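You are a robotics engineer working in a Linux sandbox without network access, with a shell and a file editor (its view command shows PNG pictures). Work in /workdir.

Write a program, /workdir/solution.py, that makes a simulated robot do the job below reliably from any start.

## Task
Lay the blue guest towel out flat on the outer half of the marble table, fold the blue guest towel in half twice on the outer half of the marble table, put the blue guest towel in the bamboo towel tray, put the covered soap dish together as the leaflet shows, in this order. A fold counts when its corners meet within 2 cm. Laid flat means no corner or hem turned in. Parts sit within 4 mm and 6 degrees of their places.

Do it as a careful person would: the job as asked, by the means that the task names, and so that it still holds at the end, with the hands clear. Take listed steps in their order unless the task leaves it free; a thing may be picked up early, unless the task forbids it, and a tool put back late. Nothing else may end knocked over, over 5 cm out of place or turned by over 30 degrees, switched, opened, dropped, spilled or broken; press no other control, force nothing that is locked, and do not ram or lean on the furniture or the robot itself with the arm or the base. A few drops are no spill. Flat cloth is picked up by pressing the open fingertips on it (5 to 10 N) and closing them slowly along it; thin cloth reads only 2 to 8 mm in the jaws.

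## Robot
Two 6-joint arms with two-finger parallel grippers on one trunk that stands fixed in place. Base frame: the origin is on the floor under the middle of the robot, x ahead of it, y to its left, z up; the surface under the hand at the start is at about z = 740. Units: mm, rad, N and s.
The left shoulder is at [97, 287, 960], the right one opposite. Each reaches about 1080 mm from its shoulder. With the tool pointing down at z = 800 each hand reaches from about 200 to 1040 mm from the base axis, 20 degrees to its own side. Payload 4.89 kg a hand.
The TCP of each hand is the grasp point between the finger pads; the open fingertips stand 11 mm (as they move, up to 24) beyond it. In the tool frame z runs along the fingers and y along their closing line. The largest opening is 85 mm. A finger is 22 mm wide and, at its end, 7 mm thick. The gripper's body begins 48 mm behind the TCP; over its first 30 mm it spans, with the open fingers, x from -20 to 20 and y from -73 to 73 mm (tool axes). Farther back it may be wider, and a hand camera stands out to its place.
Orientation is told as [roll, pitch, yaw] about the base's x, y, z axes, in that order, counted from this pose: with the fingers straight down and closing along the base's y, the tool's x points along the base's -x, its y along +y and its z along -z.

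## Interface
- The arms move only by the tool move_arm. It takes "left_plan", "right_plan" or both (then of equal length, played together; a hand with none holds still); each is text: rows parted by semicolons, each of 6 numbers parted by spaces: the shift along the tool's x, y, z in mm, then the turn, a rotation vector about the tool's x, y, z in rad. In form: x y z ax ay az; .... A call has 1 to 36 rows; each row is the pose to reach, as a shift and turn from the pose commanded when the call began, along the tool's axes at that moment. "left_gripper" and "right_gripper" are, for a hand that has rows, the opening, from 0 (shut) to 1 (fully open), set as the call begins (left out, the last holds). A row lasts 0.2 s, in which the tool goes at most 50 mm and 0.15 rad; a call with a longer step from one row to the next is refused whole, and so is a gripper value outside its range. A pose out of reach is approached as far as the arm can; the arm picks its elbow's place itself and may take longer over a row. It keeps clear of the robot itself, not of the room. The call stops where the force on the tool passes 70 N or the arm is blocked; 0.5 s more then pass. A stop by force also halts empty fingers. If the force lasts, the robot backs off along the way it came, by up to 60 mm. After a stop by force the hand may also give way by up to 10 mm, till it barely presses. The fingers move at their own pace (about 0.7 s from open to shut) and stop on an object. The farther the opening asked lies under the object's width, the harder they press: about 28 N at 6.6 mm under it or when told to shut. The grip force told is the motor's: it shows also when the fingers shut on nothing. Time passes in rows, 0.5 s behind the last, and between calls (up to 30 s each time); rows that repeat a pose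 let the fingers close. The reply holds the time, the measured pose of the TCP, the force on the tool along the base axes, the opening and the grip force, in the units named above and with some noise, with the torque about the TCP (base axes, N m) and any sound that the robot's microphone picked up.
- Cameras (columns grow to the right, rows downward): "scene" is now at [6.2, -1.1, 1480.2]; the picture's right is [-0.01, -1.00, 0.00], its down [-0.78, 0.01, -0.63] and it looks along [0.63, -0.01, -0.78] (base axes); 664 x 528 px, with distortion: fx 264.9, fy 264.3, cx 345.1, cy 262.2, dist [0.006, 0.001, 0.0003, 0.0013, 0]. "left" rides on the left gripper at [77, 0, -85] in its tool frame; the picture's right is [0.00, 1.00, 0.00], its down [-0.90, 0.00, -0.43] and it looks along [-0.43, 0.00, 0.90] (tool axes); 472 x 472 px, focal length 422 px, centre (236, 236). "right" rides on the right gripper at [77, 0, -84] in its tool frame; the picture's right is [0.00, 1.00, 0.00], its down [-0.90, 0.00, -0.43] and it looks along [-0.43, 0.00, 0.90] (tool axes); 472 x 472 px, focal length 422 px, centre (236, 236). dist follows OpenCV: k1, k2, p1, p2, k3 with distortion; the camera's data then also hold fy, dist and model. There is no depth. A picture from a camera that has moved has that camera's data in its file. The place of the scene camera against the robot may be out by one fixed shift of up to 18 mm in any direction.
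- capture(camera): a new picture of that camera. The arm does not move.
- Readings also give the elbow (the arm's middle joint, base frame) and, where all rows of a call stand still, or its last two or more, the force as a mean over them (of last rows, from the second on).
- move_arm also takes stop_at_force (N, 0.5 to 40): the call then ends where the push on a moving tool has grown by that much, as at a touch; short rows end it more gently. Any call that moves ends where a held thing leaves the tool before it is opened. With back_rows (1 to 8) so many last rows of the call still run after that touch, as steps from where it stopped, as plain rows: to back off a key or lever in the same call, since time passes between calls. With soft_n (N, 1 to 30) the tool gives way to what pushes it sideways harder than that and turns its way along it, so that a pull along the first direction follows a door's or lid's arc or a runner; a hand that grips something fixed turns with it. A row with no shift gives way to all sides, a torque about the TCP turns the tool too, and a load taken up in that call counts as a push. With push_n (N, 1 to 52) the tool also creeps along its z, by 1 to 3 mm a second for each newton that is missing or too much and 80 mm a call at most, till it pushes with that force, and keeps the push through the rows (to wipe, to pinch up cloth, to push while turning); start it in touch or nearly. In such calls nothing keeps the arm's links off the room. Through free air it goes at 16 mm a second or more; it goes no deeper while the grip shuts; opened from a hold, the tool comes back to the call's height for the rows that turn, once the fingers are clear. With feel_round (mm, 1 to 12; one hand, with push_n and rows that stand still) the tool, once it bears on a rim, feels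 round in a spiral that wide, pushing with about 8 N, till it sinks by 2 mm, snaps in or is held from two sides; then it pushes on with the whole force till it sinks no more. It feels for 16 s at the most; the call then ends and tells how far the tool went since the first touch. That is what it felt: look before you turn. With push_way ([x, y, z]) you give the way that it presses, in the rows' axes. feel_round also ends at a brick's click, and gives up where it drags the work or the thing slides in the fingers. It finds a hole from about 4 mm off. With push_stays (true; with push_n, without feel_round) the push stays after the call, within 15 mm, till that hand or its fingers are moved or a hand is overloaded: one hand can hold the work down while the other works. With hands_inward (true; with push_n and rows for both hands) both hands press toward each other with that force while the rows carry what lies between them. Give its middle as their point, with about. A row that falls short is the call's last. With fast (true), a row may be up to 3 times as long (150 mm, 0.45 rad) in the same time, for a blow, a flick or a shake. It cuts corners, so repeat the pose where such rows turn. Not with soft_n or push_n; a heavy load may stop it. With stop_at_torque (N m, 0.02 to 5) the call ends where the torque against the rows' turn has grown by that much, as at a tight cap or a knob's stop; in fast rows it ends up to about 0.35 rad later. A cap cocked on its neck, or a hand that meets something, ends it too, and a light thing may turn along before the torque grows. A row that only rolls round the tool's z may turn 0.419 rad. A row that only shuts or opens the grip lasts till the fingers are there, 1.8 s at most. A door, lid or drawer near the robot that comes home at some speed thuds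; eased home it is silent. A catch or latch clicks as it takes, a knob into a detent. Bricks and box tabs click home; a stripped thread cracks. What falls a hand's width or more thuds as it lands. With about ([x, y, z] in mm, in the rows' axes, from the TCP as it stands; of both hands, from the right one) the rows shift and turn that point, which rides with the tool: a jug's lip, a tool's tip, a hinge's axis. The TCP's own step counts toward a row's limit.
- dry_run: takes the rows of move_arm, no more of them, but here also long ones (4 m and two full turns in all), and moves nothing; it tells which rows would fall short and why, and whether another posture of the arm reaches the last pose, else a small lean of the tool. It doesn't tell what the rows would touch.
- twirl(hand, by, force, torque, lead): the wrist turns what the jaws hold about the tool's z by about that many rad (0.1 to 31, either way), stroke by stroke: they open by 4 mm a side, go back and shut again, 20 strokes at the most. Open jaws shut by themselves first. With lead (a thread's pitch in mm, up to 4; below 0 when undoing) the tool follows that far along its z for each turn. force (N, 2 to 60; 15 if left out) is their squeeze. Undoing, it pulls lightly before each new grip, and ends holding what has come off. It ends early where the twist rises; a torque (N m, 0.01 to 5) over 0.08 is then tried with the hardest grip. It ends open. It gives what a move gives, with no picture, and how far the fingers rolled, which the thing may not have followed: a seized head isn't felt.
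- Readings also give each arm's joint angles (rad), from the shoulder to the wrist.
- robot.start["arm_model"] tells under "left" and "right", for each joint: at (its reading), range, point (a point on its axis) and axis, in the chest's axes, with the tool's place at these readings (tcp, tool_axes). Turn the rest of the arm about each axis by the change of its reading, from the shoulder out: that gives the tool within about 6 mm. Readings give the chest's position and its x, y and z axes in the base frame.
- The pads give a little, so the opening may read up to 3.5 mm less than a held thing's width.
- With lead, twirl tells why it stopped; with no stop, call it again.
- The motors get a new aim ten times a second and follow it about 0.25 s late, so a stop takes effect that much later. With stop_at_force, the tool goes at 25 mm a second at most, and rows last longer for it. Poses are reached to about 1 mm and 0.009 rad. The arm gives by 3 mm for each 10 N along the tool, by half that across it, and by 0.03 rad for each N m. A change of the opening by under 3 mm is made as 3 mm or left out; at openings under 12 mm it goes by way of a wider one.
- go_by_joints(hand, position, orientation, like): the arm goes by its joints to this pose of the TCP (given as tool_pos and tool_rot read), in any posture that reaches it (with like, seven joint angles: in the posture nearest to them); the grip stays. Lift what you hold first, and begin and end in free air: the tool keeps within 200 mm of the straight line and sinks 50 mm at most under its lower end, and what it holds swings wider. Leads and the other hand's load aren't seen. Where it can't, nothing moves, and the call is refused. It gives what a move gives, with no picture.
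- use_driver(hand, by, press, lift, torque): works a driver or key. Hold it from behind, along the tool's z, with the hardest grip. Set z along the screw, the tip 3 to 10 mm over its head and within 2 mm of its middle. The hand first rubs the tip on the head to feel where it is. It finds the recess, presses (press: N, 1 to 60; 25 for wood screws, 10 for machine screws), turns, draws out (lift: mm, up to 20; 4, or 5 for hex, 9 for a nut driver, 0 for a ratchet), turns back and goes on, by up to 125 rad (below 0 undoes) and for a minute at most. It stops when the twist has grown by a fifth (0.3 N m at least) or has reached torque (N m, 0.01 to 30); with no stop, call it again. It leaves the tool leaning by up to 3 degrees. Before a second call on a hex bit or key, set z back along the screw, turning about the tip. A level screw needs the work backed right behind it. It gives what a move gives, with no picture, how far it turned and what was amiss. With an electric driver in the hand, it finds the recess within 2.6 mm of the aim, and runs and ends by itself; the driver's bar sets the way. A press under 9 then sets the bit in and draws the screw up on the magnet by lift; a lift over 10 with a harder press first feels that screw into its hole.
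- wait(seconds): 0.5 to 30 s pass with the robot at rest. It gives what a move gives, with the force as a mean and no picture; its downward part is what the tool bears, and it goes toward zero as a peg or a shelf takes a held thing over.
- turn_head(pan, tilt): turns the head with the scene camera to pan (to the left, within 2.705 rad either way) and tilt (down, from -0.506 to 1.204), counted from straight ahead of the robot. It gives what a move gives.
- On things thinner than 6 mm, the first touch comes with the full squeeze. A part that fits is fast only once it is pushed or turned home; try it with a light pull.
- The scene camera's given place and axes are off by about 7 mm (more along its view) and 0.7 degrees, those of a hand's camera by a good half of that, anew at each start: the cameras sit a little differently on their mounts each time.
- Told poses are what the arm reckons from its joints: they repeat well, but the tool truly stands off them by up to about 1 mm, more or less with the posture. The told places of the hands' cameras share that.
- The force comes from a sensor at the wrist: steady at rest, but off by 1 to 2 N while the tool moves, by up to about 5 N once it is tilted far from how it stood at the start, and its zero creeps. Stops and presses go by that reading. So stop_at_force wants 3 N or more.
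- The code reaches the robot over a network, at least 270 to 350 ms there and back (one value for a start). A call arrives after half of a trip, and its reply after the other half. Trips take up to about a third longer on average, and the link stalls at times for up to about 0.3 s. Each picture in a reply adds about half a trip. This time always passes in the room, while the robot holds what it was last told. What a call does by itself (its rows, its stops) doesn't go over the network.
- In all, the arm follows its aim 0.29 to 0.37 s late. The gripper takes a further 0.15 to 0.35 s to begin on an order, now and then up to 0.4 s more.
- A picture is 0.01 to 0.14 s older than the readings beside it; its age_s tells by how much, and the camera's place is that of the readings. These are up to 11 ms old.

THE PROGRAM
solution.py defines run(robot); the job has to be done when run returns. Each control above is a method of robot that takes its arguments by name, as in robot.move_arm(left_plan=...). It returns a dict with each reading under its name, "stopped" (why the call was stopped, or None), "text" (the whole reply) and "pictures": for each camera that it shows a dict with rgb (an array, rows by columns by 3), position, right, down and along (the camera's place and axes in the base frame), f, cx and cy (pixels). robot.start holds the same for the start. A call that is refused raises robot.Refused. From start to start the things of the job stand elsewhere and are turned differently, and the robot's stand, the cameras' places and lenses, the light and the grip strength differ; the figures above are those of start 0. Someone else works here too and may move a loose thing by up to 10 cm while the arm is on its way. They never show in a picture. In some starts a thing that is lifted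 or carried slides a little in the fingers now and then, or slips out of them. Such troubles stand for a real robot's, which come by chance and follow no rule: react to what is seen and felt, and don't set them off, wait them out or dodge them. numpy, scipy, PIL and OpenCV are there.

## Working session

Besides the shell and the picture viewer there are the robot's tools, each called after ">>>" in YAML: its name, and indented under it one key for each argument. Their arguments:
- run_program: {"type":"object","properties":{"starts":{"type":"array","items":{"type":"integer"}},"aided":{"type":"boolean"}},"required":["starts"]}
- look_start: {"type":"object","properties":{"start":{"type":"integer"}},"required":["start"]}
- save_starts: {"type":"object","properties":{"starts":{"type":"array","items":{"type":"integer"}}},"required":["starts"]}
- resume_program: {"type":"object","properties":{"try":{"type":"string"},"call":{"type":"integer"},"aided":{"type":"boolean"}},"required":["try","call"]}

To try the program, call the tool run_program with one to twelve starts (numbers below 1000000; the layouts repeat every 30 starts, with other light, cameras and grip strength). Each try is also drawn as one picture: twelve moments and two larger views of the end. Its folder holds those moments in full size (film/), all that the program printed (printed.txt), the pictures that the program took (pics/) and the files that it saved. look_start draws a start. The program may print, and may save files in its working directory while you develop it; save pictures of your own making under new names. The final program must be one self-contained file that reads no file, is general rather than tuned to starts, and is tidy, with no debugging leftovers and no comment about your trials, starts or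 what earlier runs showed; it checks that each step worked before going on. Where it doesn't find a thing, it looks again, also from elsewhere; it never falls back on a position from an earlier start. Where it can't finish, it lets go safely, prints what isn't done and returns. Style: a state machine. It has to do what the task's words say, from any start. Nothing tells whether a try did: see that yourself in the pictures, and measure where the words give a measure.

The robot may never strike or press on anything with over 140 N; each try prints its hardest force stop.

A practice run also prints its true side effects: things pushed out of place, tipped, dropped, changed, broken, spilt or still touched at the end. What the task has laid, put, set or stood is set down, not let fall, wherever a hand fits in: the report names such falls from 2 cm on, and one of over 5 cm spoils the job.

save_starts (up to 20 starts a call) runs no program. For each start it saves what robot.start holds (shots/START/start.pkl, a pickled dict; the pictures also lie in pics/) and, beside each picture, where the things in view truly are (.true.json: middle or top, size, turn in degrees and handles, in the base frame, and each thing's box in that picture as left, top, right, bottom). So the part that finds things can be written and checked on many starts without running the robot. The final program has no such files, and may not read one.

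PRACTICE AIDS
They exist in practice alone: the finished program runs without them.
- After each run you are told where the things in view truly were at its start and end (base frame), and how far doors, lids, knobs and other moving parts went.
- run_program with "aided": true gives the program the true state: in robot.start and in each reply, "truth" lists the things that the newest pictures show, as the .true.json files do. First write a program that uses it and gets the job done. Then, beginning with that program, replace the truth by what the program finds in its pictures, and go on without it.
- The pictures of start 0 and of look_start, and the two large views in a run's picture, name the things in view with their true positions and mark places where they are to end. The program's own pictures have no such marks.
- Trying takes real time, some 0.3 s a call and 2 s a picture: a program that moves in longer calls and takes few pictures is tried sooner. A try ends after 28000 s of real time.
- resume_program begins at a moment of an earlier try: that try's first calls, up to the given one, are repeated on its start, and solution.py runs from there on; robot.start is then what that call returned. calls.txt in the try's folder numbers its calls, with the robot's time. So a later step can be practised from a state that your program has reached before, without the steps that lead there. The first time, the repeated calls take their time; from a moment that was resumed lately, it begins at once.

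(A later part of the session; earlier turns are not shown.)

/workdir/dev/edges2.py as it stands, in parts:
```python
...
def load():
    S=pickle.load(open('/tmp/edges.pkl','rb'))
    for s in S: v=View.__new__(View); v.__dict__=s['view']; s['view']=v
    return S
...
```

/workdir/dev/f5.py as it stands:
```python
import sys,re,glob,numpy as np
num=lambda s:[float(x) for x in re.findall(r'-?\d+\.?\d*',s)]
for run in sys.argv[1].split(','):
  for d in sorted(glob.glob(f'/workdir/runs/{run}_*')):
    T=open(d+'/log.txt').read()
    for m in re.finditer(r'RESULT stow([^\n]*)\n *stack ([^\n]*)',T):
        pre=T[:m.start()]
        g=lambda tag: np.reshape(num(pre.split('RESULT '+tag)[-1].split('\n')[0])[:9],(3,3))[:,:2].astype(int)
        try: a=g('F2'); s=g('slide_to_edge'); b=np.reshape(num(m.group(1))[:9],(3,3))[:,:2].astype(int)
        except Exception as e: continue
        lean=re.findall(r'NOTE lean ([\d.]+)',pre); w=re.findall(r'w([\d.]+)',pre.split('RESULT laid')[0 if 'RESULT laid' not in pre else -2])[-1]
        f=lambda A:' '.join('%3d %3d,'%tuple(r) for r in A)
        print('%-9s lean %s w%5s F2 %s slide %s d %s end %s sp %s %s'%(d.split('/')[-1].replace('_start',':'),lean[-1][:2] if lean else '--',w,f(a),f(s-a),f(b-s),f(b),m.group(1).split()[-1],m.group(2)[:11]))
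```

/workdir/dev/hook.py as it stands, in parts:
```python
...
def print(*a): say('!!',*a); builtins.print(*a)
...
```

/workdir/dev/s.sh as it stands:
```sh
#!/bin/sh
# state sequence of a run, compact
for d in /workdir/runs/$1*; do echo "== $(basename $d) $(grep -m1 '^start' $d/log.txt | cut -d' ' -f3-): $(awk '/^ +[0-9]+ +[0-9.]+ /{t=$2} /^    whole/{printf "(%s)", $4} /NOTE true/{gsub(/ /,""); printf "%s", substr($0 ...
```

>>> run_program:
  starts: [30,32,35,36,38,39,40,41,53,54,55,56]
  aided: true

```text
start 30: the program ran to its end; ended at 202 s after 109 calls; force stops 0; side effects: gs tray was pushed out of place; picture: runs/025_start30/film.png
truly, at the start (base frame, mm): blue guest towel middle [611.0, -11.0, 762.0], its own corners [[713.0, -77.0, 743.0], [600.0, -56.0, 743.0], [502.0, -104.0, 759.0], [613.0, 149.0, 748.0]], 29% lying open; tray top [527.0, -401.0, 746.0], turned -90.0 degrees; bamboo drain grid middle [512.0, 440.0, 755.0], turned -120.0 degrees; lavender guest soap middle [429.0, 292.0, 757.0], turned -98.0 degrees; lavender guest soap middle [515.0, 263.0, 759.0], turned 147.0 degrees; china soap dish cover middle [744.0, 455.0, 786.0], turned -105.0 degrees; china soap dish middle [620.0, 355.0, 758.0], turned -90.0 degrees; soap board middle [608.0, 355.0, 744.0], turned -90.0 degrees; bamboo towel tray middle [527.0, -401.0, 754.0], turned -90.0 degrees; soap dish leaflet middle [910.0, 115.0, 873.0], turned -94.0 degrees
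truly, at the end (base frame, mm): blue guest towel middle [539.0, -488.0, 757.0], its own corners [[477.0, -604.0, 754.0], [473.0, -590.0, 749.0], [473.0, -591.0, 767.0], [471.0, -604.0, 760.0]], 27% lying open; outer half of the marble table top [613.0, 0.0, 740.0], turned 90.0 degrees; tray top [526.0, -483.0, 746.0], turned -89.0 degrees; bamboo drain grid middle [512.0, 440.0, 755.0], turned -120.0 degrees; lavender guest soap middle [429.0, 292.0, 757.0], turned -98.0 degrees; lavender guest soap middle [515.0, 263.0, 759.0], turned 147.0 degrees; china soap dish cover middle [744.0, 455.0, 786.0], turned -105.0 degrees; bamboo towel tray middle [526.0, -483.0, 754.0], turned -89.0 degrees; china soap dish middle [620.0, 355.0, 758.0], turned -90.0 degrees; soap board middle [608.0, 355.0, 744.0], turned -90.0 degrees
Not done: put the towel in the tray
Not done: put the soap dish together

start 32: the program ran to its end; ended at 452 s after 217 calls; force stops 0; side effects: gs tray was pushed out of place; picture: runs/025_start32/film.png
truly, at the start (base frame, mm): blue guest towel middle [543.0, 25.0, 761.0], its own corners [[640.0, -52.0, 743.0], [534.0, -12.0, 743.0], [422.0, -39.0, 785.0], [557.0, 190.0, 747.0]], 32% lying open; outer half of the marble table top [613.0, 50.0, 740.0], turned 90.0 degrees; tray top [544.0, -250.0, 746.0], turned -91.0 degrees; bamboo drain grid middle [474.0, 445.0, 759.0], turned -94.0 degrees; lavender guest soap middle [430.0, 302.0, 756.0], turned 62.0 degrees; lavender guest soap middle [507.0, 301.0, 757.0], turned -103.0 degrees; china soap dish cover middle [733.0, 405.0, 787.0], turned -90.0 degrees; china soap dish middle [620.0, 405.0, 758.0], turned -90.0 degrees; soap board middle [608.0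, 405.0, 744.0], turned -90.0 degrees; bamboo towel tray middle [544.0, -250.0, 754.0], turned -91.0 degrees
truly, at the end (base frame, mm): blue guest towel middle [580.0, 14.0, 743.0], its own corners [[427.0, 228.0, 746.0], [721.0, 243.0, 743.0], [728.0, -203.0, 743.0], [439.0, -207.0, 750.0]], 100% lying open; outer half of the marble table top [613.0, 50.0, 740.0], turned 90.0 degrees; tray top [543.0, -444.0, 746.0], turned -90.0 degrees; bamboo drain grid middle [474.0, 445.0, 759.0], turned -94.0 degrees; lavender guest soap middle [430.0, 302.0, 756.0], turned 62.0 degrees; lavender guest soap middle [508.0, 302.0, 757.0], turned -103.0 degrees; china soap dish cover middle [733.0, 405.0, 787.0], turned -90.0 degrees
Interrupted: stopped in row 28 (left hand): the held thing left the tool; the commanded pose is now the measured one
Not done: fold the towel in half
Not done: fold the towel in half again
Not done: put the towel in the tray
Not done: put the soap dish together

start 35: the program ran to its end; ended at 217 s after 112 calls; force stops 0; side effects: gs tray was pushed out of place; picture: runs/025_start35/film.png
truly, at the start (base frame, mm): blue guest towel middle [536.0, 144.0, 759.0], its own corners [[632.0, 56.0, 743.0], [519.0, 100.0, 743.0], [409.0, 87.0, 786.0], [563.0, 300.0, 747.0]], 32% lying open; outer half of the marble table top [563.0, 100.0, 740.0], turned 90.0 degrees; tray top [481.0, -254.0, 746.0], turned -88.0 degrees; bamboo drain grid middle [404.0, 487.0, 759.0], turned 55.0 degrees; lavender guest soap middle [463.0, 357.0, 758.0], turned -44.0 degrees; lavender guest soap middle [623.0, 350.0, 756.0], turned 175.0 degrees; china soap dish cover middle [738.0, 530.0, 784.0], turned 143.0 degrees; china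 soap dish middle [570.0, 455.0, 758.0], turned -90.0 degrees; soap board middle [558.0, 455.0, 744.0], turned -90.0 degrees; soap dish leaflet middle [881.0, 175.0, 873.0], turned -89.0 degrees; bamboo towel tray middle [481.0, -254.0, 754.0], turned -88.0 degrees
truly, at the end (base frame, mm): blue guest towel middle [485.0, -396.0, 761.0], its own corners [[436.0, -521.0, 755.0], [436.0, -512.0, 749.0], [426.0, -504.0, 772.0], [439.0, -517.0, 763.0]], 26% lying open; outer half of the marble table top [563.0, 100.0, 740.0], turned 90.0 degrees; tray top [480.0, -394.0, 746.0], turned -88.0 degrees; bamboo drain grid middle [404.0, 487.0, 759.0], turned 55.0 degrees; lavender guest soap middle [463.0, 357.0, 758.0], turned -44.0 degrees; lavender guest soap middle [623.0, 350.0, 756.0], turned 175.0 degrees; china soap dish cover middle [738.0, 530.0, 784.0], turned 143.0 degrees; bamboo towel tray middle [480.0, -394.0, 754.0], turned -88.0 degrees; china soap dish middle [570.0, 455.0, 758.0], turned -90.0 degrees; soap board middle [558.0, 455.0, 744.0], turned -90.0 degrees
Not done: put the towel in the tray
Not done: put the soap dish together

start 36: the program ran to its end; ended at 214 s after 118 calls; force stops 0; side effects: gs tray was pushed out of place; picture: runs/025_start36/film.png
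truly, at the start (base frame, mm): blue guest towel middle [628.0, 132.0, 761.0], its own corners [[727.0, 54.0, 743.0], [616.0, 92.0, 743.0], [497.0, 71.0, 779.0], [646.0, 296.0, 747.0]], 32% lying open; outer half of the marble table top [663.0, 100.0, 740.0], turned 90.0 degrees; tray top [580.0, -259.0, 746.0], turned -88.0 degrees; bamboo drain grid middle [515.0, 523.0, 755.0], turned -21.0 degrees; lavender guest soap middle [509.0, 373.0, 759.0], turned -68.0 degrees; lavender guest soap middle [578.0, 405.0, 759.0], turned -93.0 degrees; china soap dish cover middle [840.0, 537.0, 784.0], turned -75.0 degrees; china soap dish middle [670.0, 455.0, 758.0], turned -90.0 degrees; soap board middle [658.0, 455.0, 744.0], turned -90.0 degrees; bamboo towel tray middle [580.0, -259.0, 754.0], turned -88.0 degrees
truly, at the end (base frame, mm): blue guest towel middle [589.0, -386.0, 761.0], its own corners [[537.0, -501.0, 753.0], [532.0, -493.0, 749.0], [527.0, -486.0, 766.0], [533.0, -495.0, 759.0]], 26% lying open; outer half of the marble table top [663.0, 100.0, 740.0], turned 90.0 degrees; tray top [581.0, -378.0, 746.0], turned -88.0 degrees; bamboo drain grid middle [515.0, 523.0, 755.0], turned -21.0 degrees; lavender guest soap middle [509.0, 373.0, 759.0], turned -68.0 degrees; lavender guest soap middle [578.0, 405.0, 759.0], turned -93.0 degrees; china soap dish cover middle [840.0, 537.0, 784.0], turned -75.0 degrees; bamboo towel tray middle [581.0, -378.0, 754.0], turned -88.0 degrees; china soap dish middle [670.0, 455.0, 758.0], turned -90.0 degrees; soap board middle [658.0, 455.0, 744.0], turned -90.0 degrees
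Not done: put the towel in the tray
Not done: put the soap dish together

start 38: the program ran to its end; ended at 203 s after 110 calls; force stops 0; side effects: gs tray was pushed out of place; picture: runs/025_start38/film.png
truly, at the start (base frame, mm): blue guest towel middle [642.0, 87.0, 758.0], its own corners [[737.0, -3.0, 743.0], [626.0, 43.0, 743.0], [477.0, 54.0, 764.0], [673.0, 255.0, 747.0]], 36% lying open; outer half of the marble table top [663.0, 50.0, 740.0], turned 90.0 degrees; tray top [598.0, -330.0, 746.0], turned -90.0 degrees; bamboo drain grid middle [523.0, 496.0, 758.0], turned -164.0 degrees; lavender guest soap middle [530.0, 384.0, 759.0], turned -152.0 degrees; lavender guest soap middle [769.0, 312.0, 759.0], turned 31.0 degrees; china soap dish cover middle [808.0, 489.0, 786.0], turned 30.0 degrees; china soap dish middle [670.0, 405.0, 758.0], turned -90.0 degrees; soap board middle [658.0, 405.0, 744.0], turned -90.0 degrees; bamboo towel tray middle [598.0, -330.0, 754.0], turned -90.0 degrees
truly, at the end (base frame, mm): blue guest towel middle [612.0, -442.0, 757.0], its own corners [[543.0, -553.0, 755.0], [541.0, -544.0, 749.0], [540.0, -539.0, 769.0], [542.0, -555.0, 761.0]], 26% lying open; outer half of the marble table top [663.0, 50.0, 740.0], turned 90.0 degrees; tray top [599.0, -434.0, 746.0], turned -90.0 degrees; bamboo drain grid middle [523.0, 496.0, 758.0], turned -164.0 degrees; lavender guest soap middle [530.0, 384.0, 759.0], turned -152.0 degrees; lavender guest soap middle [769.0, 312.0, 759.0], turned 31.0 degrees; china soap dish cover middle [808.0, 489.0, 786.0], turned 30.0 degrees; bamboo towel tray middle [599.0, -434.0, 754.0], turned -90.0 degrees; china soap dish middle [670.0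, 405.0, 758.0], turned -90.0 degrees; soap board middle [658.0, 405.0, 744.0], turned -90.0 degrees
Not done: put the towel in the tray
Not done: put the soap dish together

start 39: the program ran to its end; ended at 213 s after 111 calls; force stops 0; side effects: gs tray was pushed out of place; picture: runs/025_start39/film.png
truly, at the start (base frame, mm): blue guest towel middle [691.0, 61.0, 762.0], its own corners [[785.0, -17.0, 743.0], [676.0, 23.0, 742.0], [586.0, -12.0, 774.0], [717.0, 216.0, 747.0]], 28% lying open; outer half of the marble table top [663.0, 100.0, 740.0], turned 90.0 degrees; tray top [578.0, -280.0, 746.0], turned -90.0 degrees; bamboo drain grid middle [510.0, 515.0, 759.0], turned 135.0 degrees; lavender guest soap middle [477.0, 353.0, 756.0], turned -160.0 degrees; lavender guest soap middle [552.0, 362.0, 759.0], turned -107.0 degrees; china soap dish cover middle [798.0, 515.0, 787.0], turned 9.0 degrees; china soap dish middle [670.0, 455.0, 758.0], turned -90.0 degrees; soap board middle [658.0, 455.0, 744.0], turned -90.0 degrees; bamboo towel tray middle [578.0, -280.0, 754.0], turned -90.0 degrees
truly, at the end (base frame, mm): blue guest towel middle [591.0, -397.0, 758.0], its own corners [[525.0, -512.0, 755.0], [516.0, -495.0, 749.0], [520.0, -495.0, 767.0], [518.0, -506.0, 757.0]], 27% lying open; outer half of the marble table top [663.0, 100.0, 740.0], turned 90.0 degrees; tray top [579.0, -389.0, 746.0], turned -90.0 degrees; bamboo drain grid middle [510.0, 515.0, 759.0], turned 135.0 degrees; lavender guest soap middle [477.0, 353.0, 756.0], turned -160.0 degrees; lavender guest soap middle [552.0, 362.0, 759.0], turned -107.0 degrees; china soap dish cover middle [798.0, 515.0, 787.0], turned 9.0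 degrees; bamboo towel tray middle [579.0, -389.0, 754.0], turned -90.0 degrees; china soap dish middle [670.0, 455.0, 758.0], turned -90.0 degrees; soap board middle [658.0, 455.0, 744.0], turned -90.0 degrees
Not done: put the towel in the tray
Not done: put the soap dish together

start 40: the program ran to its end; ended at 253 s after 128 calls; force stops 0; side effects: gs tray was pushed out of place; picture: runs/025_start40/film.png
truly, at the start (base frame, mm): blue guest towel middle [487.0, 90.0, 763.0], its own corners [[586.0, 13.0, 743.0], [470.0, 50.0, 743.0], [376.0, -4.0, 757.0], [494.0, 233.0, 768.0]], 24% lying open; outer half of the marble table top [513.0, 50.0, 740.0], turned 90.0 degrees; tray top [438.0, -337.0, 746.0], turned -88.0 degrees; bamboo drain grid middle [399.0, 442.0, 759.0], turned 164.0 degrees; lavender guest soap middle [362.0, 355.0, 759.0], turned -86.0 degrees; lavender guest soap middle [428.0, 355.0, 759.0], turned -93.0 degrees; china soap dish cover middle [633.0, 405.0, 787.0], turned -90.0 degrees; china soap dish middle [520.0, 405.0, 758.0], turned -90.0 degrees; soap board middle [508.0, 405.0, 744.0], turned -90.0 degrees; bamboo towel tray middle [438.0, -337.0, 754.0], turned -88.0 degrees; soap dish leaflet middle [824.0, 206.0, 873.0], turned -90.0 degrees
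truly, at the end (base frame, mm): blue guest towel middle [449.0, -420.0, 760.0], its own corners [[391.0, -539.0, 756.0], [387.0, -525.0, 749.0], [390.0, -524.0, 771.0], [389.0, -538.0, 762.0]], 25% lying open; outer half of the marble table top [513.0, 50.0, 740.0], turned 90.0 degrees; tray top [441.0, -415.0, 746.0], turned -89.0 degrees; bamboo drain grid middle [399.0, 442.0, 759.0], turned 164.0 degrees; lavender guest soap middle [362.0, 355.0, 759.0], turned -86.0 degrees; lavender guest soap middle [428.0, 355.0, 759.0], turned -93.0 degrees; china soap dish cover middle [633.0, 405.0, 787.0], turned -90.0 degrees; bamboo towel tray middle [441.0, -415.0, 754.0], turned -89.0 degrees; china soap dish middle [520.0, 405.0, 758.0], turned -90.0 degrees; soap board middle [508.0, 405.0, 744.0], turned -90.0 degrees
Not done: put the towel in the tray
Not done: put the soap dish together

start 41: the program ran to its end; ended at 207 s after 110 calls; force stops 0; side effects: gs tray was pushed out of place; picture: runs/025_start41/film.png
truly, at the start (base frame, mm): blue guest towel middle [548.0, 130.0, 758.0], its own corners [[655.0, 51.0, 746.0], [538.0, 81.0, 743.0], [414.0, 53.0, 768.0], [547.0, 288.0, 747.0]], 33% lying open; outer half of the marble table top [563.0, 150.0, 740.0], turned 90.0 degrees; tray top [496.0, -232.0, 746.0], turned -91.0 degrees; bamboo drain grid middle [412.0, 586.0, 755.0], turned -180.0 degrees; lavender guest soap middle [377.0, 405.0, 756.0], turned -73.0 degrees; lavender guest soap middle [443.0, 499.0, 759.0], turned 159.0 degrees; china soap dish cover middle [683.0, 505.0, 787.0], turned -90.0 degrees; china soap dish middle [570.0, 505.0, 758.0], turned -90.0 degrees; soap board middle [558.0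, 505.0, 744.0], turned -90.0 degrees; soap dish leaflet middle [800.0, 154.0, 873.0], turned -73.0 degrees; bamboo towel tray middle [496.0, -232.0, 754.0], turned -91.0 degrees
truly, at the end (base frame, mm): blue guest towel middle [505.0, -349.0, 759.0], its own corners [[439.0, -463.0, 755.0], [443.0, -457.0, 749.0], [439.0, -446.0, 771.0], [439.0, -462.0, 761.0]], 25% lying open; outer half of the marble table top [563.0, 150.0, 740.0], turned 90.0 degrees; tray top [495.0, -341.0, 746.0], turned -91.0 degrees; bamboo drain grid middle [412.0, 586.0, 755.0], turned -180.0 degrees; lavender guest soap middle [377.0, 405.0, 756.0], turned -73.0 degrees; lavender guest soap middle [443.0, 499.0, 759.0], turned 159.0 degrees; china soap dish cover middle [683.0, 505.0, 787.0], turned -90.0 degrees; bamboo towel tray middle [495.0, -341.0, 754.0], turned -91.0 degrees; china soap dish middle [570.0, 505.0, 758.0], turned -90.0 degrees; soap board middle [558.0, 505.0, 744.0], turned -90.0 degrees
Not done: put the towel in the tray
Not done: put the soap dish together

start 53: the program ran to its end; ended at 198 s after 108 calls; force stops 0; side effects: gs tray was pushed out of place; picture: runs/025_start53/film.png
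truly, at the start (base frame, mm): blue guest towel middle [726.0, 19.0, 762.0], its own corners [[806.0, -70.0, 743.0], [706.0, -13.0, 742.0], [620.0, -37.0, 775.0], [781.0, 179.0, 747.0]], 30% lying open; outer half of the marble table top [713.0, 50.0, 740.0], turned 90.0 degrees; tray top [635.0, -295.0, 746.0], turned -91.0 degrees; bamboo drain grid middle [568.0, 488.0, 755.0], turned -126.0 degrees; lavender guest soap middle [562.0, 382.0, 759.0], turned -107.0 degrees; lavender guest soap middle [628.0, 355.0, 759.0], turned -93.0 degrees; china soap dish cover middle [833.0, 405.0, 787.0], turned -90.0 degrees; bamboo towel tray middle [635.0, -295.0, 754.0], turned -91.0 degrees; soap board middle [708.0, 405.0, 744.0], turned -90.0 degrees; china soap dish middle [720.0, 405.0, 758.0], turned -90.0 degrees
truly, at the end (base frame, mm): blue guest towel middle [646.0, -418.0, 760.0], its own corners [[572.0, -528.0, 755.0], [574.0, -519.0, 749.0], [570.0, -514.0, 768.0], [578.0, -527.0, 761.0]], 26% lying open; outer half of the marble table top [713.0, 50.0, 740.0], turned 90.0 degrees; tray top [635.0, -411.0, 746.0], turned -92.0 degrees; bamboo drain grid middle [565.0, 481.0, 755.0], turned -124.0 degrees; lavender guest soap middle [559.0, 365.0, 759.0], turned -104.0 degrees; lavender guest soap middle [627.0, 341.0, 759.0], turned -90.0 degrees; china soap dish cover middle [829.0, 402.0, 787.0], turned -87.0 degrees; bamboo towel tray middle [635.0, -411.0, 754.0], turned -92.0 degrees; china soap dish middle [716.0, 396.0, 758.0], turned -87.0 degrees; soap board middle [704.0, 395.0, 744.0], turned -87.0 degrees
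Not done: put the towel in the tray
Not done: put the soap dish together

start 54: the program ran to its end; ended at 274 s after 162 calls; force stops 0; side effects: none; picture: runs/025_start54/film.png
truly, at the start (base frame, mm): blue guest towel middle [494.0, 95.0, 762.0], its own corners [[600.0, 31.0, 743.0], [488.0, 53.0, 743.0], [404.0, 0.0, 776.0], [489.0, 255.0, 747.0]], 29% lying open; outer half of the marble table top [513.0, 100.0, 740.0], turned 90.0 degrees; tray top [442.0, -218.0, 746.0], turned -89.0 degrees; bamboo drain grid middle [410.0, 485.0, 759.0], turned 176.0 degrees; lavender guest soap middle [350.0, 396.0, 759.0], turned -119.0 degrees; lavender guest soap middle [437.0, 395.0, 759.0], turned 74.0 degrees; china soap dish cover middle [665.0, 528.0, 786.0], turned -162.0 degrees; china soap dish middle [520.0, 455.0, 758.0], turned -90.0 degrees; soap board middle [508.0, 455.0, 744.0], turned -90.0 degrees; bamboo towel tray middle [442.0, -218.0, 754.0], turned -89.0 degrees; soap dish leaflet middle [814.0, 216.0, 873.0], turned -89.0 degrees
truly, at the end (base frame, mm): blue guest towel middle [350.0, 155.0, 751.0], its own corners [[280.0, 43.0, 750.0], [282.0, 55.0, 742.0], [282.0, 59.0, 763.0], [280.0, 43.0, 756.0]], 26% lying open; outer half of the marble table top [513.0, 100.0, 740.0], turned 90.0 degrees; tray top [444.0, -219.0, 746.0], turned -89.0 degrees; bamboo drain grid middle [410.0, 485.0, 759.0], turned 176.0 degrees; lavender guest soap middle [350.0, 396.0, 759.0], turned -119.0 degrees; lavender guest soap middle [437.0, 395.0, 759.0], turned 74.0 degrees; china soap dish cover middle [665.0, 528.0, 786.0], turned -162.0 degrees; bamboo towel tray middle [444.0, -219.0, 754.0], turned -89.0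 degrees; china soap dish middle [520.0, 455.0, 758.0], turned -90.0 degrees; soap board middle [508.0, 455.0, 744.0], turned -90.0 degrees
Giving up: could not slide the towel to the edge
Not done: put the towel in the tray
Not done: put the soap dish together

start 55: the program ran to its end; ended at 214 s after 111 calls; force stops 0; side effects: gs tray was pushed out of place; picture: runs/025_start55/film.png
truly, at the start (base frame, mm): blue guest towel middle [716.0, 62.0, 761.0], its own corners [[812.0, -18.0, 743.0], [706.0, 21.0, 743.0], [590.0, -9.0, 773.0], [727.0, 218.0, 747.0]], 31% lying open; outer half of the marble table top [713.0, 0.0, 740.0], turned 90.0 degrees; tray top [646.0, -409.0, 746.0], turned -89.0 degrees; bamboo drain grid middle [584.0, 451.0, 755.0], turned -144.0 degrees; lavender guest soap middle [840.0, 317.0, 759.0], turned 96.0 degrees; lavender guest soap middle [582.0, 293.0, 759.0], turned -152.0 degrees; china soap dish cover middle [863.0, 438.0, 785.0], turned 17.0 degrees; soap board middle [708.0, 355.0, 744.0], turned -90.0 degrees; china soap dish middle [720.0, 355.0, 758.0], turned -90.0 degrees; bamboo towel tray middle [646.0, -409.0, 754.0], turned -89.0 degrees; soap dish leaflet middle [1003.0, 61.0, 873.0], turned -89.0 degrees
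truly, at the end (base frame, mm): blue guest towel middle [654.0, -474.0, 762.0], its own corners [[588.0, -581.0, 754.0], [592.0, -574.0, 749.0], [585.0, -572.0, 767.0], [593.0, -582.0, 760.0]], 25% lying open; outer half of the marble table top [713.0, 0.0, 740.0], turned 90.0 degrees; tray top [647.0, -462.0, 746.0], turned -89.0 degrees; bamboo drain grid middle [584.0, 451.0, 755.0], turned -144.0 degrees; lavender guest soap middle [840.0, 317.0, 759.0], turned 96.0 degrees; lavender guest soap middle [582.0, 293.0, 759.0], turned -152.0 degrees; china soap dish cover middle [863.0, 438.0, 785.0], turned 17.0 degrees; bamboo towel tray middle [647.0, -462.0, 754.0], turned -89.0 degrees; china soap dish middle [720.0, 355.0, 758.0], turned -90.0 degrees; soap board middle [708.0, 355.0, 744.0], turned -90.0 degrees
Not done: put the towel in the tray
Not done: put the soap dish together

start 56: the program ran to its end; ended at 220 s after 114 calls; force stops 0; side effects: gs tray was pushed out of place; picture: runs/025_start56/film.png
truly, at the start (base frame, mm): blue guest towel middle [506.0, 39.0, 761.0], its own corners [[603.0, -35.0, 743.0], [497.0, 3.0, 743.0], [374.0, -34.0, 747.0], [518.0, 199.0, 747.0]], 32% lying open; outer half of the marble table top [513.0, 50.0, 740.0], turned 90.0 degrees; tray top [438.0, -273.0, 746.0], turned -88.0 degrees; bamboo drain grid middle [413.0, 506.0, 758.0], turned -3.0 degrees; lavender guest soap middle [347.0, 334.0, 759.0], turned 91.0 degrees; lavender guest soap middle [441.0, 322.0, 759.0], turned -82.0 degrees; china soap dish cover middle [682.0, 491.0, 785.0], turned -168.0 degrees; china soap dish middle [520.0, 405.0, 758.0], turned -90.0 degrees; soap board middle [508.0, 405.0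, 744.0], turned -90.0 degrees; soap dish leaflet middle [782.0, 57.0, 873.0], turned -72.0 degrees; bamboo towel tray middle [438.0, -273.0, 754.0], turned -88.0 degrees
truly, at the end (base frame, mm): blue guest towel middle [448.0, -430.0, 757.0], its own corners [[385.0, -547.0, 754.0], [380.0, -529.0, 749.0], [383.0, -534.0, 768.0], [385.0, -547.0, 760.0]], 26% lying open; outer half of the marble table top [513.0, 50.0, 740.0], turned 90.0 degrees; tray top [439.0, -425.0, 746.0], turned -88.0 degrees; bamboo drain grid middle [413.0, 506.0, 758.0], turned -3.0 degrees; lavender guest soap middle [347.0, 334.0, 759.0], turned 91.0 degrees; lavender guest soap middle [441.0, 322.0, 759.0], turned -82.0 degrees; china soap dish cover middle [682.0, 491.0, 785.0], turned -168.0 degrees; bamboo towel tray middle [439.0, -425.0, 754.0], turned -88.0 degrees; china soap dish middle [520.0, 405.0, 758.0], turned -90.0 degrees; soap board middle [508.0, 405.0, 744.0], turned -90.0 degrees
Not done: put the towel in the tray
Not done: put the soap dish together
```

```bash
cd /workdir; dev/s.sh 025; cd dev; python3 f8.py 025; python3 f5.py 025; grep -h "NOTE low" ../runs/025_*/log.txt | sort | uniq -c; grep -h "RESULT slide" ../runs/025_*/log.txt
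```

```text
== 025_start30 :  m m I(0.270) T[6,2] L(h122) I(0.958) F1 c1 F2 c2 sl stow {Not done: put the towel in the tray} {Not done: put the soap dish together} t=201
== 025_start32 :  m m I(0.303) T[2,7] L(h122) I(0.961) F1 c1 F2 c2 I(0.315) T[146,2] L(h141) I(0.364) SH(w3.6) LN I(0.575) T[48,2] L(h234) I(0.602) T[2,0] L(h224) {Interrupted: stopped in row 28 (left hand): the held thing left the to} recover LN I(0.631) T[17,102] L(h195) I(0.721) T[28,2] L(h125) I(0.904) T[3,2] L(h202) I(0.972) {Not done: fold the towel in half} {Not done: fold the towel in half again} {Not done: put the towel in the tray} {Not done: put the soap dish together} t=450
== 025_start35 :  m m I(0.313) T[4,5] L(h122) I(0.956) F1 c1 F2 c2 sl stow {Not done: put the towel in the tray} {Not done: put the soap dish together} t=216
== 025_start36 :  m m I(0.309) T[2,3] L(h122) I(0.959) F1 c1 F2 c2 sl sl stow {Not done: put the towel in the tray} {Not done: put the soap dish together} t=213
== 025_start38 :  m m I(0.338) T[2,3] L(h118) I(0.956) F1 c1 F2 c2 sl stow {Not done: put the towel in the tray} {Not done: put the soap dish together} t=202
== 025_start39 :  m m I(0.254) T[3,4] L(h124) I(0.950) F1 c1 F2 c2 sl stow {Not done: put the towel in the tray} {Not done: put the soap dish together} t=212
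== 025_start40 :  m m I(0.219) T[1,0] L(h114) I(0.947) T[3,3] L(h128) I(0.976) F1 c1 F2 c2 sl stow {Not done: put the towel in the tray} {Not done: put the soap dish together} t=252
== 025_start41 :  m m I(0.320) T[2,1] L(h123) I(0.957) F1 c1 F2 c2 sl stow {Not done: put the towel in the tray} {Not done: put the soap dish together} t=206
== 025_start53 :  m m I(0.282) T[0,10] L(h120) I(0.953) F1 c1 F2 c2 sl stow {Not done: put the towel in the tray} {Not done: put the soap dish together} t=197
== 025_start54 :  m m I(0.275) T[3,1] L(h126) I(0.964) F1 c1 F2 c2 sl sl sl sl sl sl sl sl sl sl sl {Giving up: could not slide the towel to the edge} finish {Not done: put the towel in the tray} {Not done: put the soap dish together} t=273
== 025_start55 :  m m I(0.302) T[1,1] L(h121) I(0.967) F1 c1 F2 c2 sl stow {Not done: put the towel in the tray} {Not done: put the soap dish together} t=213
== 025_start56 :  m m I(0.300) T[2,4] L(h125) I(0.969) F1 c1 F2 c2 sl stow {Not done: put the towel in the tray} {Not done: put the soap dish together} t=219
025:30  F1 L  -6 -16 R   1 -12 | r li  -1 -12 ui  -7 -10 t  -2   1 sp 13 | held 35.9 reach 197.1 w  7.1 flare  5.4 tip-t  57  43| 229.7 152.8 slide
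025:32  F1 L  -1 -11 R  -4  -6 | l li  -3  -6 ui  11   4 t -43 140 sp 151 | held 107.7 reach 155.2 w  4.0 flare -10.1 tip-t  98 -95| 282.9 185.7 inspe
025:35  F1 L  -4 -11 R  -2  -8 | l li  -3  -8 ui  -6  -8 t  -5   5 sp 13 | held 39.2 reach 191.6 w 12.1 flare  6.6 tip-t  59  35| 229.0 153.9 slide
025:36  F1 L   3  -9 R   1  -7 | l li  -1  -7 ui  -4  -3 t  -6   8 sp 16 | held 42.3 reach 171.6 w 11.2 flare 10.4 tip-t  62  38| 228.8 153.3 slide
025:38  F1 L  -3 -14 R  -1 -10 | l li  -2 -10 ui  -3 -10 t  -2   3 sp 13 | held 41.3 reach 191.2 w  7.3 flare  9.5 tip-t  55  44| 228.6 149.8 slide
025:39  F1 L  -6 -14 R   4 -19 | l li   2 -18 ui  -5 -10 t   0   0 sp 18 | held 29.9 reach 188.3 w  7.6 flare  8.2 tip-t  57  41| 231.2 150.3 slide
025:40  F1 L  -5 -16 R   1 -16 | r li   1 -16 ui  -1 -13 t   6   3 sp 20 | held 38.7 reach 202.2 w  8.4 flare  3.6 tip-t  52  38| 229.2 150.1 slide
025:41  F1 L  -3 -11 R  -5  -7 | l li  -6  -7 ui  -5  -8 t   0  10 sp 19 | held 41.6 reach 193.4 w 13.2 flare  0.7 tip-t  53  33| 227.8 151.5 slide
025:53  F1 L   3 -17 R  -2 -12 | l li  -2 -12 ui   4 -10 t   0   3 sp 15 | held 35.0 reach 173.5 w 11.3 flare  3.0 tip-t  58  35| 229.7 155.4 slide
025:54  F1 L  -3 -12 R  -1 -12 | l li  -2 -12 ui  -1 -12 t   2   1 sp 14 | held 37.8 reach 188.1 w  9.2 flare  0.7 tip-t  54  40| 229.1 151.3 slide
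025:55  F1 L  -1 -14 R  -2 -12 | l li  -3 -12 ui   1 -12 t  -3  -2 sp 12 | held 39.4 reach 182.6 w  7.9 flare  1.2 tip-t  58  43| 227.5 156.3 slide
025:56  F1 L  -4 -16 R   0 -17 | l li  -2 -16 ui  -1 -16 t   3  -3 sp 16 | held 38.3 reach 188.5 w  6.3 flare -1.7 tip-t  54  42| 233.4 152.3 slide
025:30    lean 48 w 85.1 F2  -1 -12,  -7 -10,  -2   1, slide  -1   0,  -2   0,  -3   0, d   6  -2,   7  -4,   5  -2, end   4 -14,  -2 -14,   0  -1, sp 15 229.6 151.0
025:35    lean 48 w 84.8 F2  -3  -8,  -6  -8,  -5   5, slide  -1   0,  -1   0,  -2   0, d   4  -1,  10   3,  -3   3, end   0  -9,   3  -5, -10   8, sp 20 228.9 154.7
025:36    lean 48 w 85.1 F2  -1  -7,  -4  -3,  -6   8, slide  -1   0,  -1   1,  -1   1, d   7  -1,   6   0,   2  -2, end   5  -8,   1  -2,  -5   7, sp 18 227.9 156.8
025:38    lean 48 w 84.8 F2  -2 -10,  -3 -10,  -2   3, slide  -1   0,  -2  -1,  -3   0, d   5   1,   6   0,   4   2, end   2  -9,   1 -11,  -1   5, sp 16 229.0 150.0
025:39    lean 48 w 85.1 F2   2 -18,  -5 -10,   0   0, slide  -1   0,  -1   0,  -2   0, d   8   1,   8  -1,   6   0, end   9 -17,   2 -11,   4   0, sp 19 225.0 152.0
025:40    lean 48 w 85.2 F2   1 -16,  -1 -13,   6   3, slide  -4   0,  -3   0,  -5  -1, d   7   2,   6   0,   2  -1, end   4 -14,   2 -13,   3   1, sp 15 231.2 145.6
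025:41    lean 48 w 85.2 F2  -6  -7,  -5  -8,   0  10, slide  -1   0,  -2   0,  -4   0, d   3   1,   3   3,   0   1, end  -4  -6,  -4  -5,  -4  11, sp 17 228.0 150.0
025:53    lean 48 w 85.0 F2  -2 -12,   4 -10,   0   3, slide  -3   0,  -3   0,  -3   0, d   3   3,   3   2,  -1   2, end  -2  -9,   4  -8,  -4   5, sp 15 225.2 153.7
025:55    lean 48 w 85.1 F2  -3 -12,   1 -12,  -3  -2, slide  -2   0,  -3   1,  -3   1, d   1   5,   3   3,  -1   3, end  -4  -7,   1  -8,  -7   2, sp 13 225.6 154.9
025:56    lean 48 w 85.3 F2  -2 -16,  -1 -16,   3  -3, slide  -1  -1,  -2   0,  -5   0, d   8  -1,   8  -2,   5  -2, end   5 -18,   5 -18,   3  -5, sp 19 230.6 148.3
     22     NOTE low -0.2 0.6
      2     NOTE low 1.4 0.1
      2     NOTE low 1.4 0.5
     18     NOTE low 1.4 0.6
RESULT slide_to_edge [ -2 -12  10] [ -9 -10  15] [-5  1 23] base [378  -8 736] spread 13
RESULT slide_to_edge [-4 -8 10] [-7 -8 16] [-7  5 23] base [330  65 737] spread 13
RESULT slide_to_edge [-2 -7 11] [-6 -2 15] [-9  9 25] base [427  63 736] spread 17
RESULT slide_to_edge [-2 -7 11] [-5 -2 16] [-7  9 26] base [431  64 738] spread 17
RESULT slide_to_edge [ -3 -10   9] [ -5 -11  15] [-5  3 25] base [427  41 735] spread 14
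RESULT slide_to_edge [  1 -18  10] [ -6 -10  12] [-2  0 21] base [425  75 736] spread 18
RESULT slide_to_edge [ -3 -16  14] [ -4 -13  20] [ 1  2 33] base [277  68 733] spread 18
RESULT slide_to_edge [-7 -7  9] [-7 -8 15] [-4 10 25] base [327  69 736] spread 18
RESULT slide_to_edge [ -5 -12  13] [  1 -10  19] [-3  3 26] base [472  67 732] spread 15
RESULT slide_to_edge [ -1 -12   7] [ -1 -11  14] [ 1  4 20] base [287  40 743] spread 16
RESULT slide_to_edge [ -1 -12   7] [ -1 -11  14] [ 1  4 20] base [287  40 743] spread 16
RESULT slide_to_edge [ -2 -12   8] [ -2 -12  14] [ 0  4 21] base [282  55 742] spread 16
RESULT slide_to_edge [ -2 -12   8] [ -2 -12  14] [ 0  4 21] base [282  55 742] spread 16
RESULT slide_to_edge [ -2 -12   8] [ -2 -12  14] [ 0  4 21] base [282  55 742] spread 16
RESULT slide_to_edge [ -2 -12   8] [ -2 -12  14] [ 0  4 21] base [282  55 742] spread 16
RESULT slide_to_edge [ -2 -12   8] [ -2 -12  14] [ 0  4 21] base [282  55 742] spread 16
RESULT slide_to_edge [ -2 -12   8] [ -2 -12  14] [ 0  4 21] base [282  55 742] spread 16
RESULT slide_to_edge [ -2 -12   8] [ -2 -12  14] [ 0  4 21] base [282  55 742] spread 16
RESULT slide_to_edge [ -2 -12   8] [ -2 -12  14] [ 0  4 21] base [282  55 742] spread 16
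RESULT slide_to_edge [ -5 -12  10] [ -2 -11  17] [-6 -1 24] base [474  16 733] spread 13
RESULT slide_to_edge [ -3 -17   7] [ -3 -16  13] [-2 -3 23] base [274  59 733] spread 17
```

```bash
cd /workdir; grep -A32 "^slide_to_edge" runs/025_start54/log.txt | head -48 | cut -c1-120; cd dev; python3 - <<'EOF'
import pickle
L=pickle.load(open('../runs/025_start53/log.pkl','rb')); last=None
for e in L:
    b=[(t['centre'],t['yaw']) for t in e['truth'] or [] if t['name']=='soap board']
    if b and b!=last: print(e['n'],e['t'],e['tag'],b); last=b
EOF
sed -n 14,48p ../runs/025_start53/log.txt | cut -c1-160
```

```text
slide_to_edge (call 83)
   84 158.7 13 r [392.3  30.2 778.4] F[0 0 2] g0 w85.1  
   85 160.2  3 r [392.3  30.1 776.3] F[0 0 2] g0 w85.1 push_n 
   86 161.8  3 r [392.2  30.2 774.4] F[0 0 2] g0 w85.1 push_n 
   87 163.3  3 r [392.3  30.  772.7] F[0 0 3] g0 w85.1 push_n 
   88 167.0 14 r [339.3 188.5 766.7] F[ 0 -3  4] g0 w85.1 push_n 
   89 168.3  2 r [338.6 187.7 839.1] F[ 0 -1  1] g0 w85.1  
   90 170.2  5 r [405.  138.2 975. ] F[ 0 -1  1] g0 w85.1  
      towel [[286, 28, 750], [287, 40, 743], [288, 44, 763], [286, 29, 757]] 0.28
    NOTE edge 298.6 [284.3  26.8 753. ]
RESULT slide_to_edge [ -1 -12   7] [ -1 -11  14] [ 1  4 20] base [287  40 743] spread 16
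slide_to_edge (call 91)
   92 172.9  6 r [352.4 155.3 778.3] F[0 0 2] g0 w85.1  
   93 174.4  3 r [352.7 155.4 776.5] F[0 0 2] g0 w85.1 push_n 
   94 176.1  4 r [338.8 188.9 773.8] F[ 0 -1  2] g0 w85.1 push_n 
   95 177.5  2 r [338.7 188.7 840.2] F[0 0 1] g0 w85.1  
   96 179.4  5 r [403.8 139.6 976.5] F[ 0 -1  1] g0 w85.1  
    NOTE edge 299.3 [285.1  26.8 753. ]
RESULT slide_to_edge [ -1 -12   7] [ -1 -11  14] [ 1  4 20] base [287  40 743] spread 16
slide_to_edge (call 97)
   98 182.1  6 r [352.  155.9 777.7] F[ 0 -1  2] g0 w85.1  
   99 183.6  3 r [351.9 156.  776. ] F[0 0 2] g0 w85.1 push_n 
  100 185.1  3 r [352.1 156.1 774.1] F[ 0 -1  2] g0 w85.1 push_n 
  101 186.6  3 r [352.  156.  772.3] F[0 0 2] g0 w85.1 push_n 
  102 188.4  4 r [338.1 189.8 770.5] F[ 1 -2  2] g0 w85.1 push_n 
  103 189.7  2 r [337.8 189.2 839.8] F[0 0 1] g0 w85.1  
  104 191.6  5 r [403.5 140.1 975.9] F[-1 -1  1] g0 w85.1  
      towel [[280, 43, 750], [282, 55, 742], [282, 59, 763], [280, 43, 756]] 0.26
    NOTE edge 299.0 [278.9  42.1 753. ]
RESULT slide_to_edge [ -2 -12   8] [ -2 -12  14] [ 0  4 21] base [282  55 742] spread 16
slide_to_edge (call 105)
  106 194.2  6 r [346.9 170.3 778.5] F[ 0 -1  3] g0 w85.1  
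  107 195.8  3 r [347.1 170.2 776.3] F[ 0 -1  2] g0 w85.1 push_n 
  108 197.3  3 r [347.  170.3 774.8] F[0 0 2] g0 w85.1 push_n 
  109 198.8  3 r [346.8 170.2 772.8] F[0 0 2] g0 w85.1 push_n 
  110 200.2  2 r [338.3 188.5 771.7] F[ 0 -1  2] g0 w85.1 push_n 
  111 201.5  2 r [338.8 188.1 839.8] F[0 0 1] g0 w85.1  
  112 203.4  5 r [403.6 139.2 975.8] F[-1  0  0] g0 w85.1  
    NOTE edge 298.8 [278.8  41.7 753. ]
RESULT slide_to_edge [ -2 -12   8] [ -2 -12  14] [ 0  4 21] base [282  55 742] spread 16
slide_to_edge (call 113)
  114 206.0  6 r [345.9 169.7 779.4] F[0 0 2] g0 w85.1  
  115 207.6  3 r [346.  169.6 777. ] F[-1 -1  2] g0 w85.1 push_n 
  116 208.9  2 r [338.1 188.2 775.6] F[ 0 -1  2] g0 w85.1 push_n 
  117 210.2  2 r [338.1 187.8 840.3] F[ 0 -1  1] g0 w85.1  
  118 212.2  5 r [402.9 139.9 976.3] F[-1 -2  1] g0 w85.1  
    NOTE edge 298.9 [278.8  41.7 753. ]
RESULT slide_to_edge [ -2 -12   8] [ -2 -12  14] [ 0  4 21] base [282  55 742] spread 16
21 32.7 take_corners [([708.0, 405.0, 744.0], -90.0)]
61 110.3 fold_across [([704.0, 395.0, 744.0], -87.0)]
make_room (call 13)
   14  20.7  2 r [ 629.  -557.7  899.5] F[0 0 0] g0 w30.0  
   15  22.6  5 r [ 600.4 -450.9 1040.4] F[0 0 0] g0 w85.0  
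inspect_towel (call 16)
   17  26.2 10 l [ 652.6  183.7 1171.9] F[ 1 -1  1] g0 w85.0 | r [ 651.7  -98.1 1169.7] F[ 0 -1  0] g0 w85.0  
    whole True area 0.282 flaw 44.9 [175.1 255.1 259.3 111.8] fill 0.67 [(array([781.4, 178.8, 749.4]), np.float32(0.31)), (array([610.2, -34.5, 773.9]), np.flo
take_corners (call 19)
    NOTE true [0, 10]
   20  32.7 20 l [775.5 164.3 909.7] F[ 1  0 -1] g0 w85.0 | r [618.8 -22.4 909.7] F[ 0 -1  0] g0 w85.0  
   23  35.4  4 l [775.1 164.  770.8] F[0 0 0] g0 w52.3 | r [619.6 -22.1 770.1] F[0 0 1] g0 w52.3  
   24  36.9  3 l [775.  164.1 763.5] F[0 1 4] g0 w52.3 | r [619.7 -22.3 764.6] F[ 1 -1  5] g1 w52.6 push_n 
   25  39.8  2 l [773.9 161.5 766.7] F[-4 -5  8] g20 w4.3 | r [621.1 -20.9 768.2] F[5 5 8] g21 w5.9 push_n 
lay_out (call 25)
   26  43.6 15 l [ 681.8  159.8 1170. ] F[ 0  0 -1] g20 w3.9 | r [ 544.1  -13.  1169.8] F[ 0  0 -1] g20 w4.3  
   27  45.3  9 l [ 687.4  166.6 1169.4] F[-2 -1  0] g20 w4.3 | r [ 537.7  -20.4 1170.3] F[1 2 0] g20 w4.3 stop_at_force stopped in row 4 (right hand): the force
    NOTE half 120.0 [4.3, 4.3]
   28  53.4 36 l [781.3 241.5 774.6] F[-1  0  1] g20 w4.3 | r [541.9 241.6 772.9] F[ 0 -1  1] g20 w4.3  
   29  55.3  1 l [782.  241.5 774.6] F[0 0 0] g0 w45.2 | r [542.  241.3 773.2] F[0 0 0] g0 w45.2  
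   30  56.8  3 l [781.8 241.9 819.3] F[ 0  0 -1] g0 w45.2 | r [541.9 241.2 818.4] F[ 0 -1  0] g0 w45.2  
inspect_towel (call 30)
   31  58.2  2 l [780.9 241.5 881.6] F[0 0 0] g0 w45.2 | r [542.5 241.6 880.1] F[0 0 0] g0 w44.9  
   32  61.3 11 r [ 652.7 -100.1 1171.2] F[ 0 -1  0] g0 w84.6  
   33  64.0  9 l [ 652.4  184.1 1172.7] F[2 0 1] g0 w85.0 | r [ 652.6  -99.1 1171.7] F[ 0 -1  0] g0 w84.6  
      towel [[804, -156, 743], [511, -131, 747], [530, 305, 743], [811, 275, 743]] 0.98
    whole True area 0.953 flaw 6.7 [281.6 427.6 292.8 438.8] fill 0.96 
fold_lengthwise (call 35)
   36  68.7 14 l [ 677.8  291.2 1036.6] F[ 1 -1 -1] g0 w85.0 | r [ 656.5 -136.7 1037.4] F[ 0 -1  0] g0 w84.6  
    NOTE corners [(array([812.1, 274.1, 746.5]), array([531.9, 305.9, 746.5])), (array([ 801.9, -154.5,  746.5]), array([ 510.5, -131.2,  746.5]))]
   39  72.3  5 l [797.3 256.4 890.2] F[0 0 0] g0 w44.1 | r [ 789.  -136.6  890.6] F[0 0 0] g0 w44.1  
   40  74.0  4 l [797.2 256.2 770.8] F[0 0 0] g0 w44.1 | r [ 789.5 -137.3  771.1] F[0 0 0] g0 w44.1  
   41  75.5  3 l [797.7 256.8 764.8] F[0 1 7] g1 w44.9 | r [ 789.4 -137.5  764.8] F[0 0 4] g0 w44.5 push_n 
   42  77.7  2 l [796.9 256.2 767.2] F[-2  0  8] g21 w3.9 | r [ 789.3 -137.   766.5] F[-2 -1  7] g20 w4.7 push_n 
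   43  81.2 13 l [649.2 270.5 855.9] F[1 0 1] g20 w3.1 | r [ 637.8 -131.9  857.3] F[0 0 0] g21 w4.3  
      towel [[633, -149, 833], [529, -141, 747], [539, 301, 743], [648, 285, 846]] 0.55
    NOTE left S0 [540.9 300.7 746.5] 157.2 34.3 34.3
```

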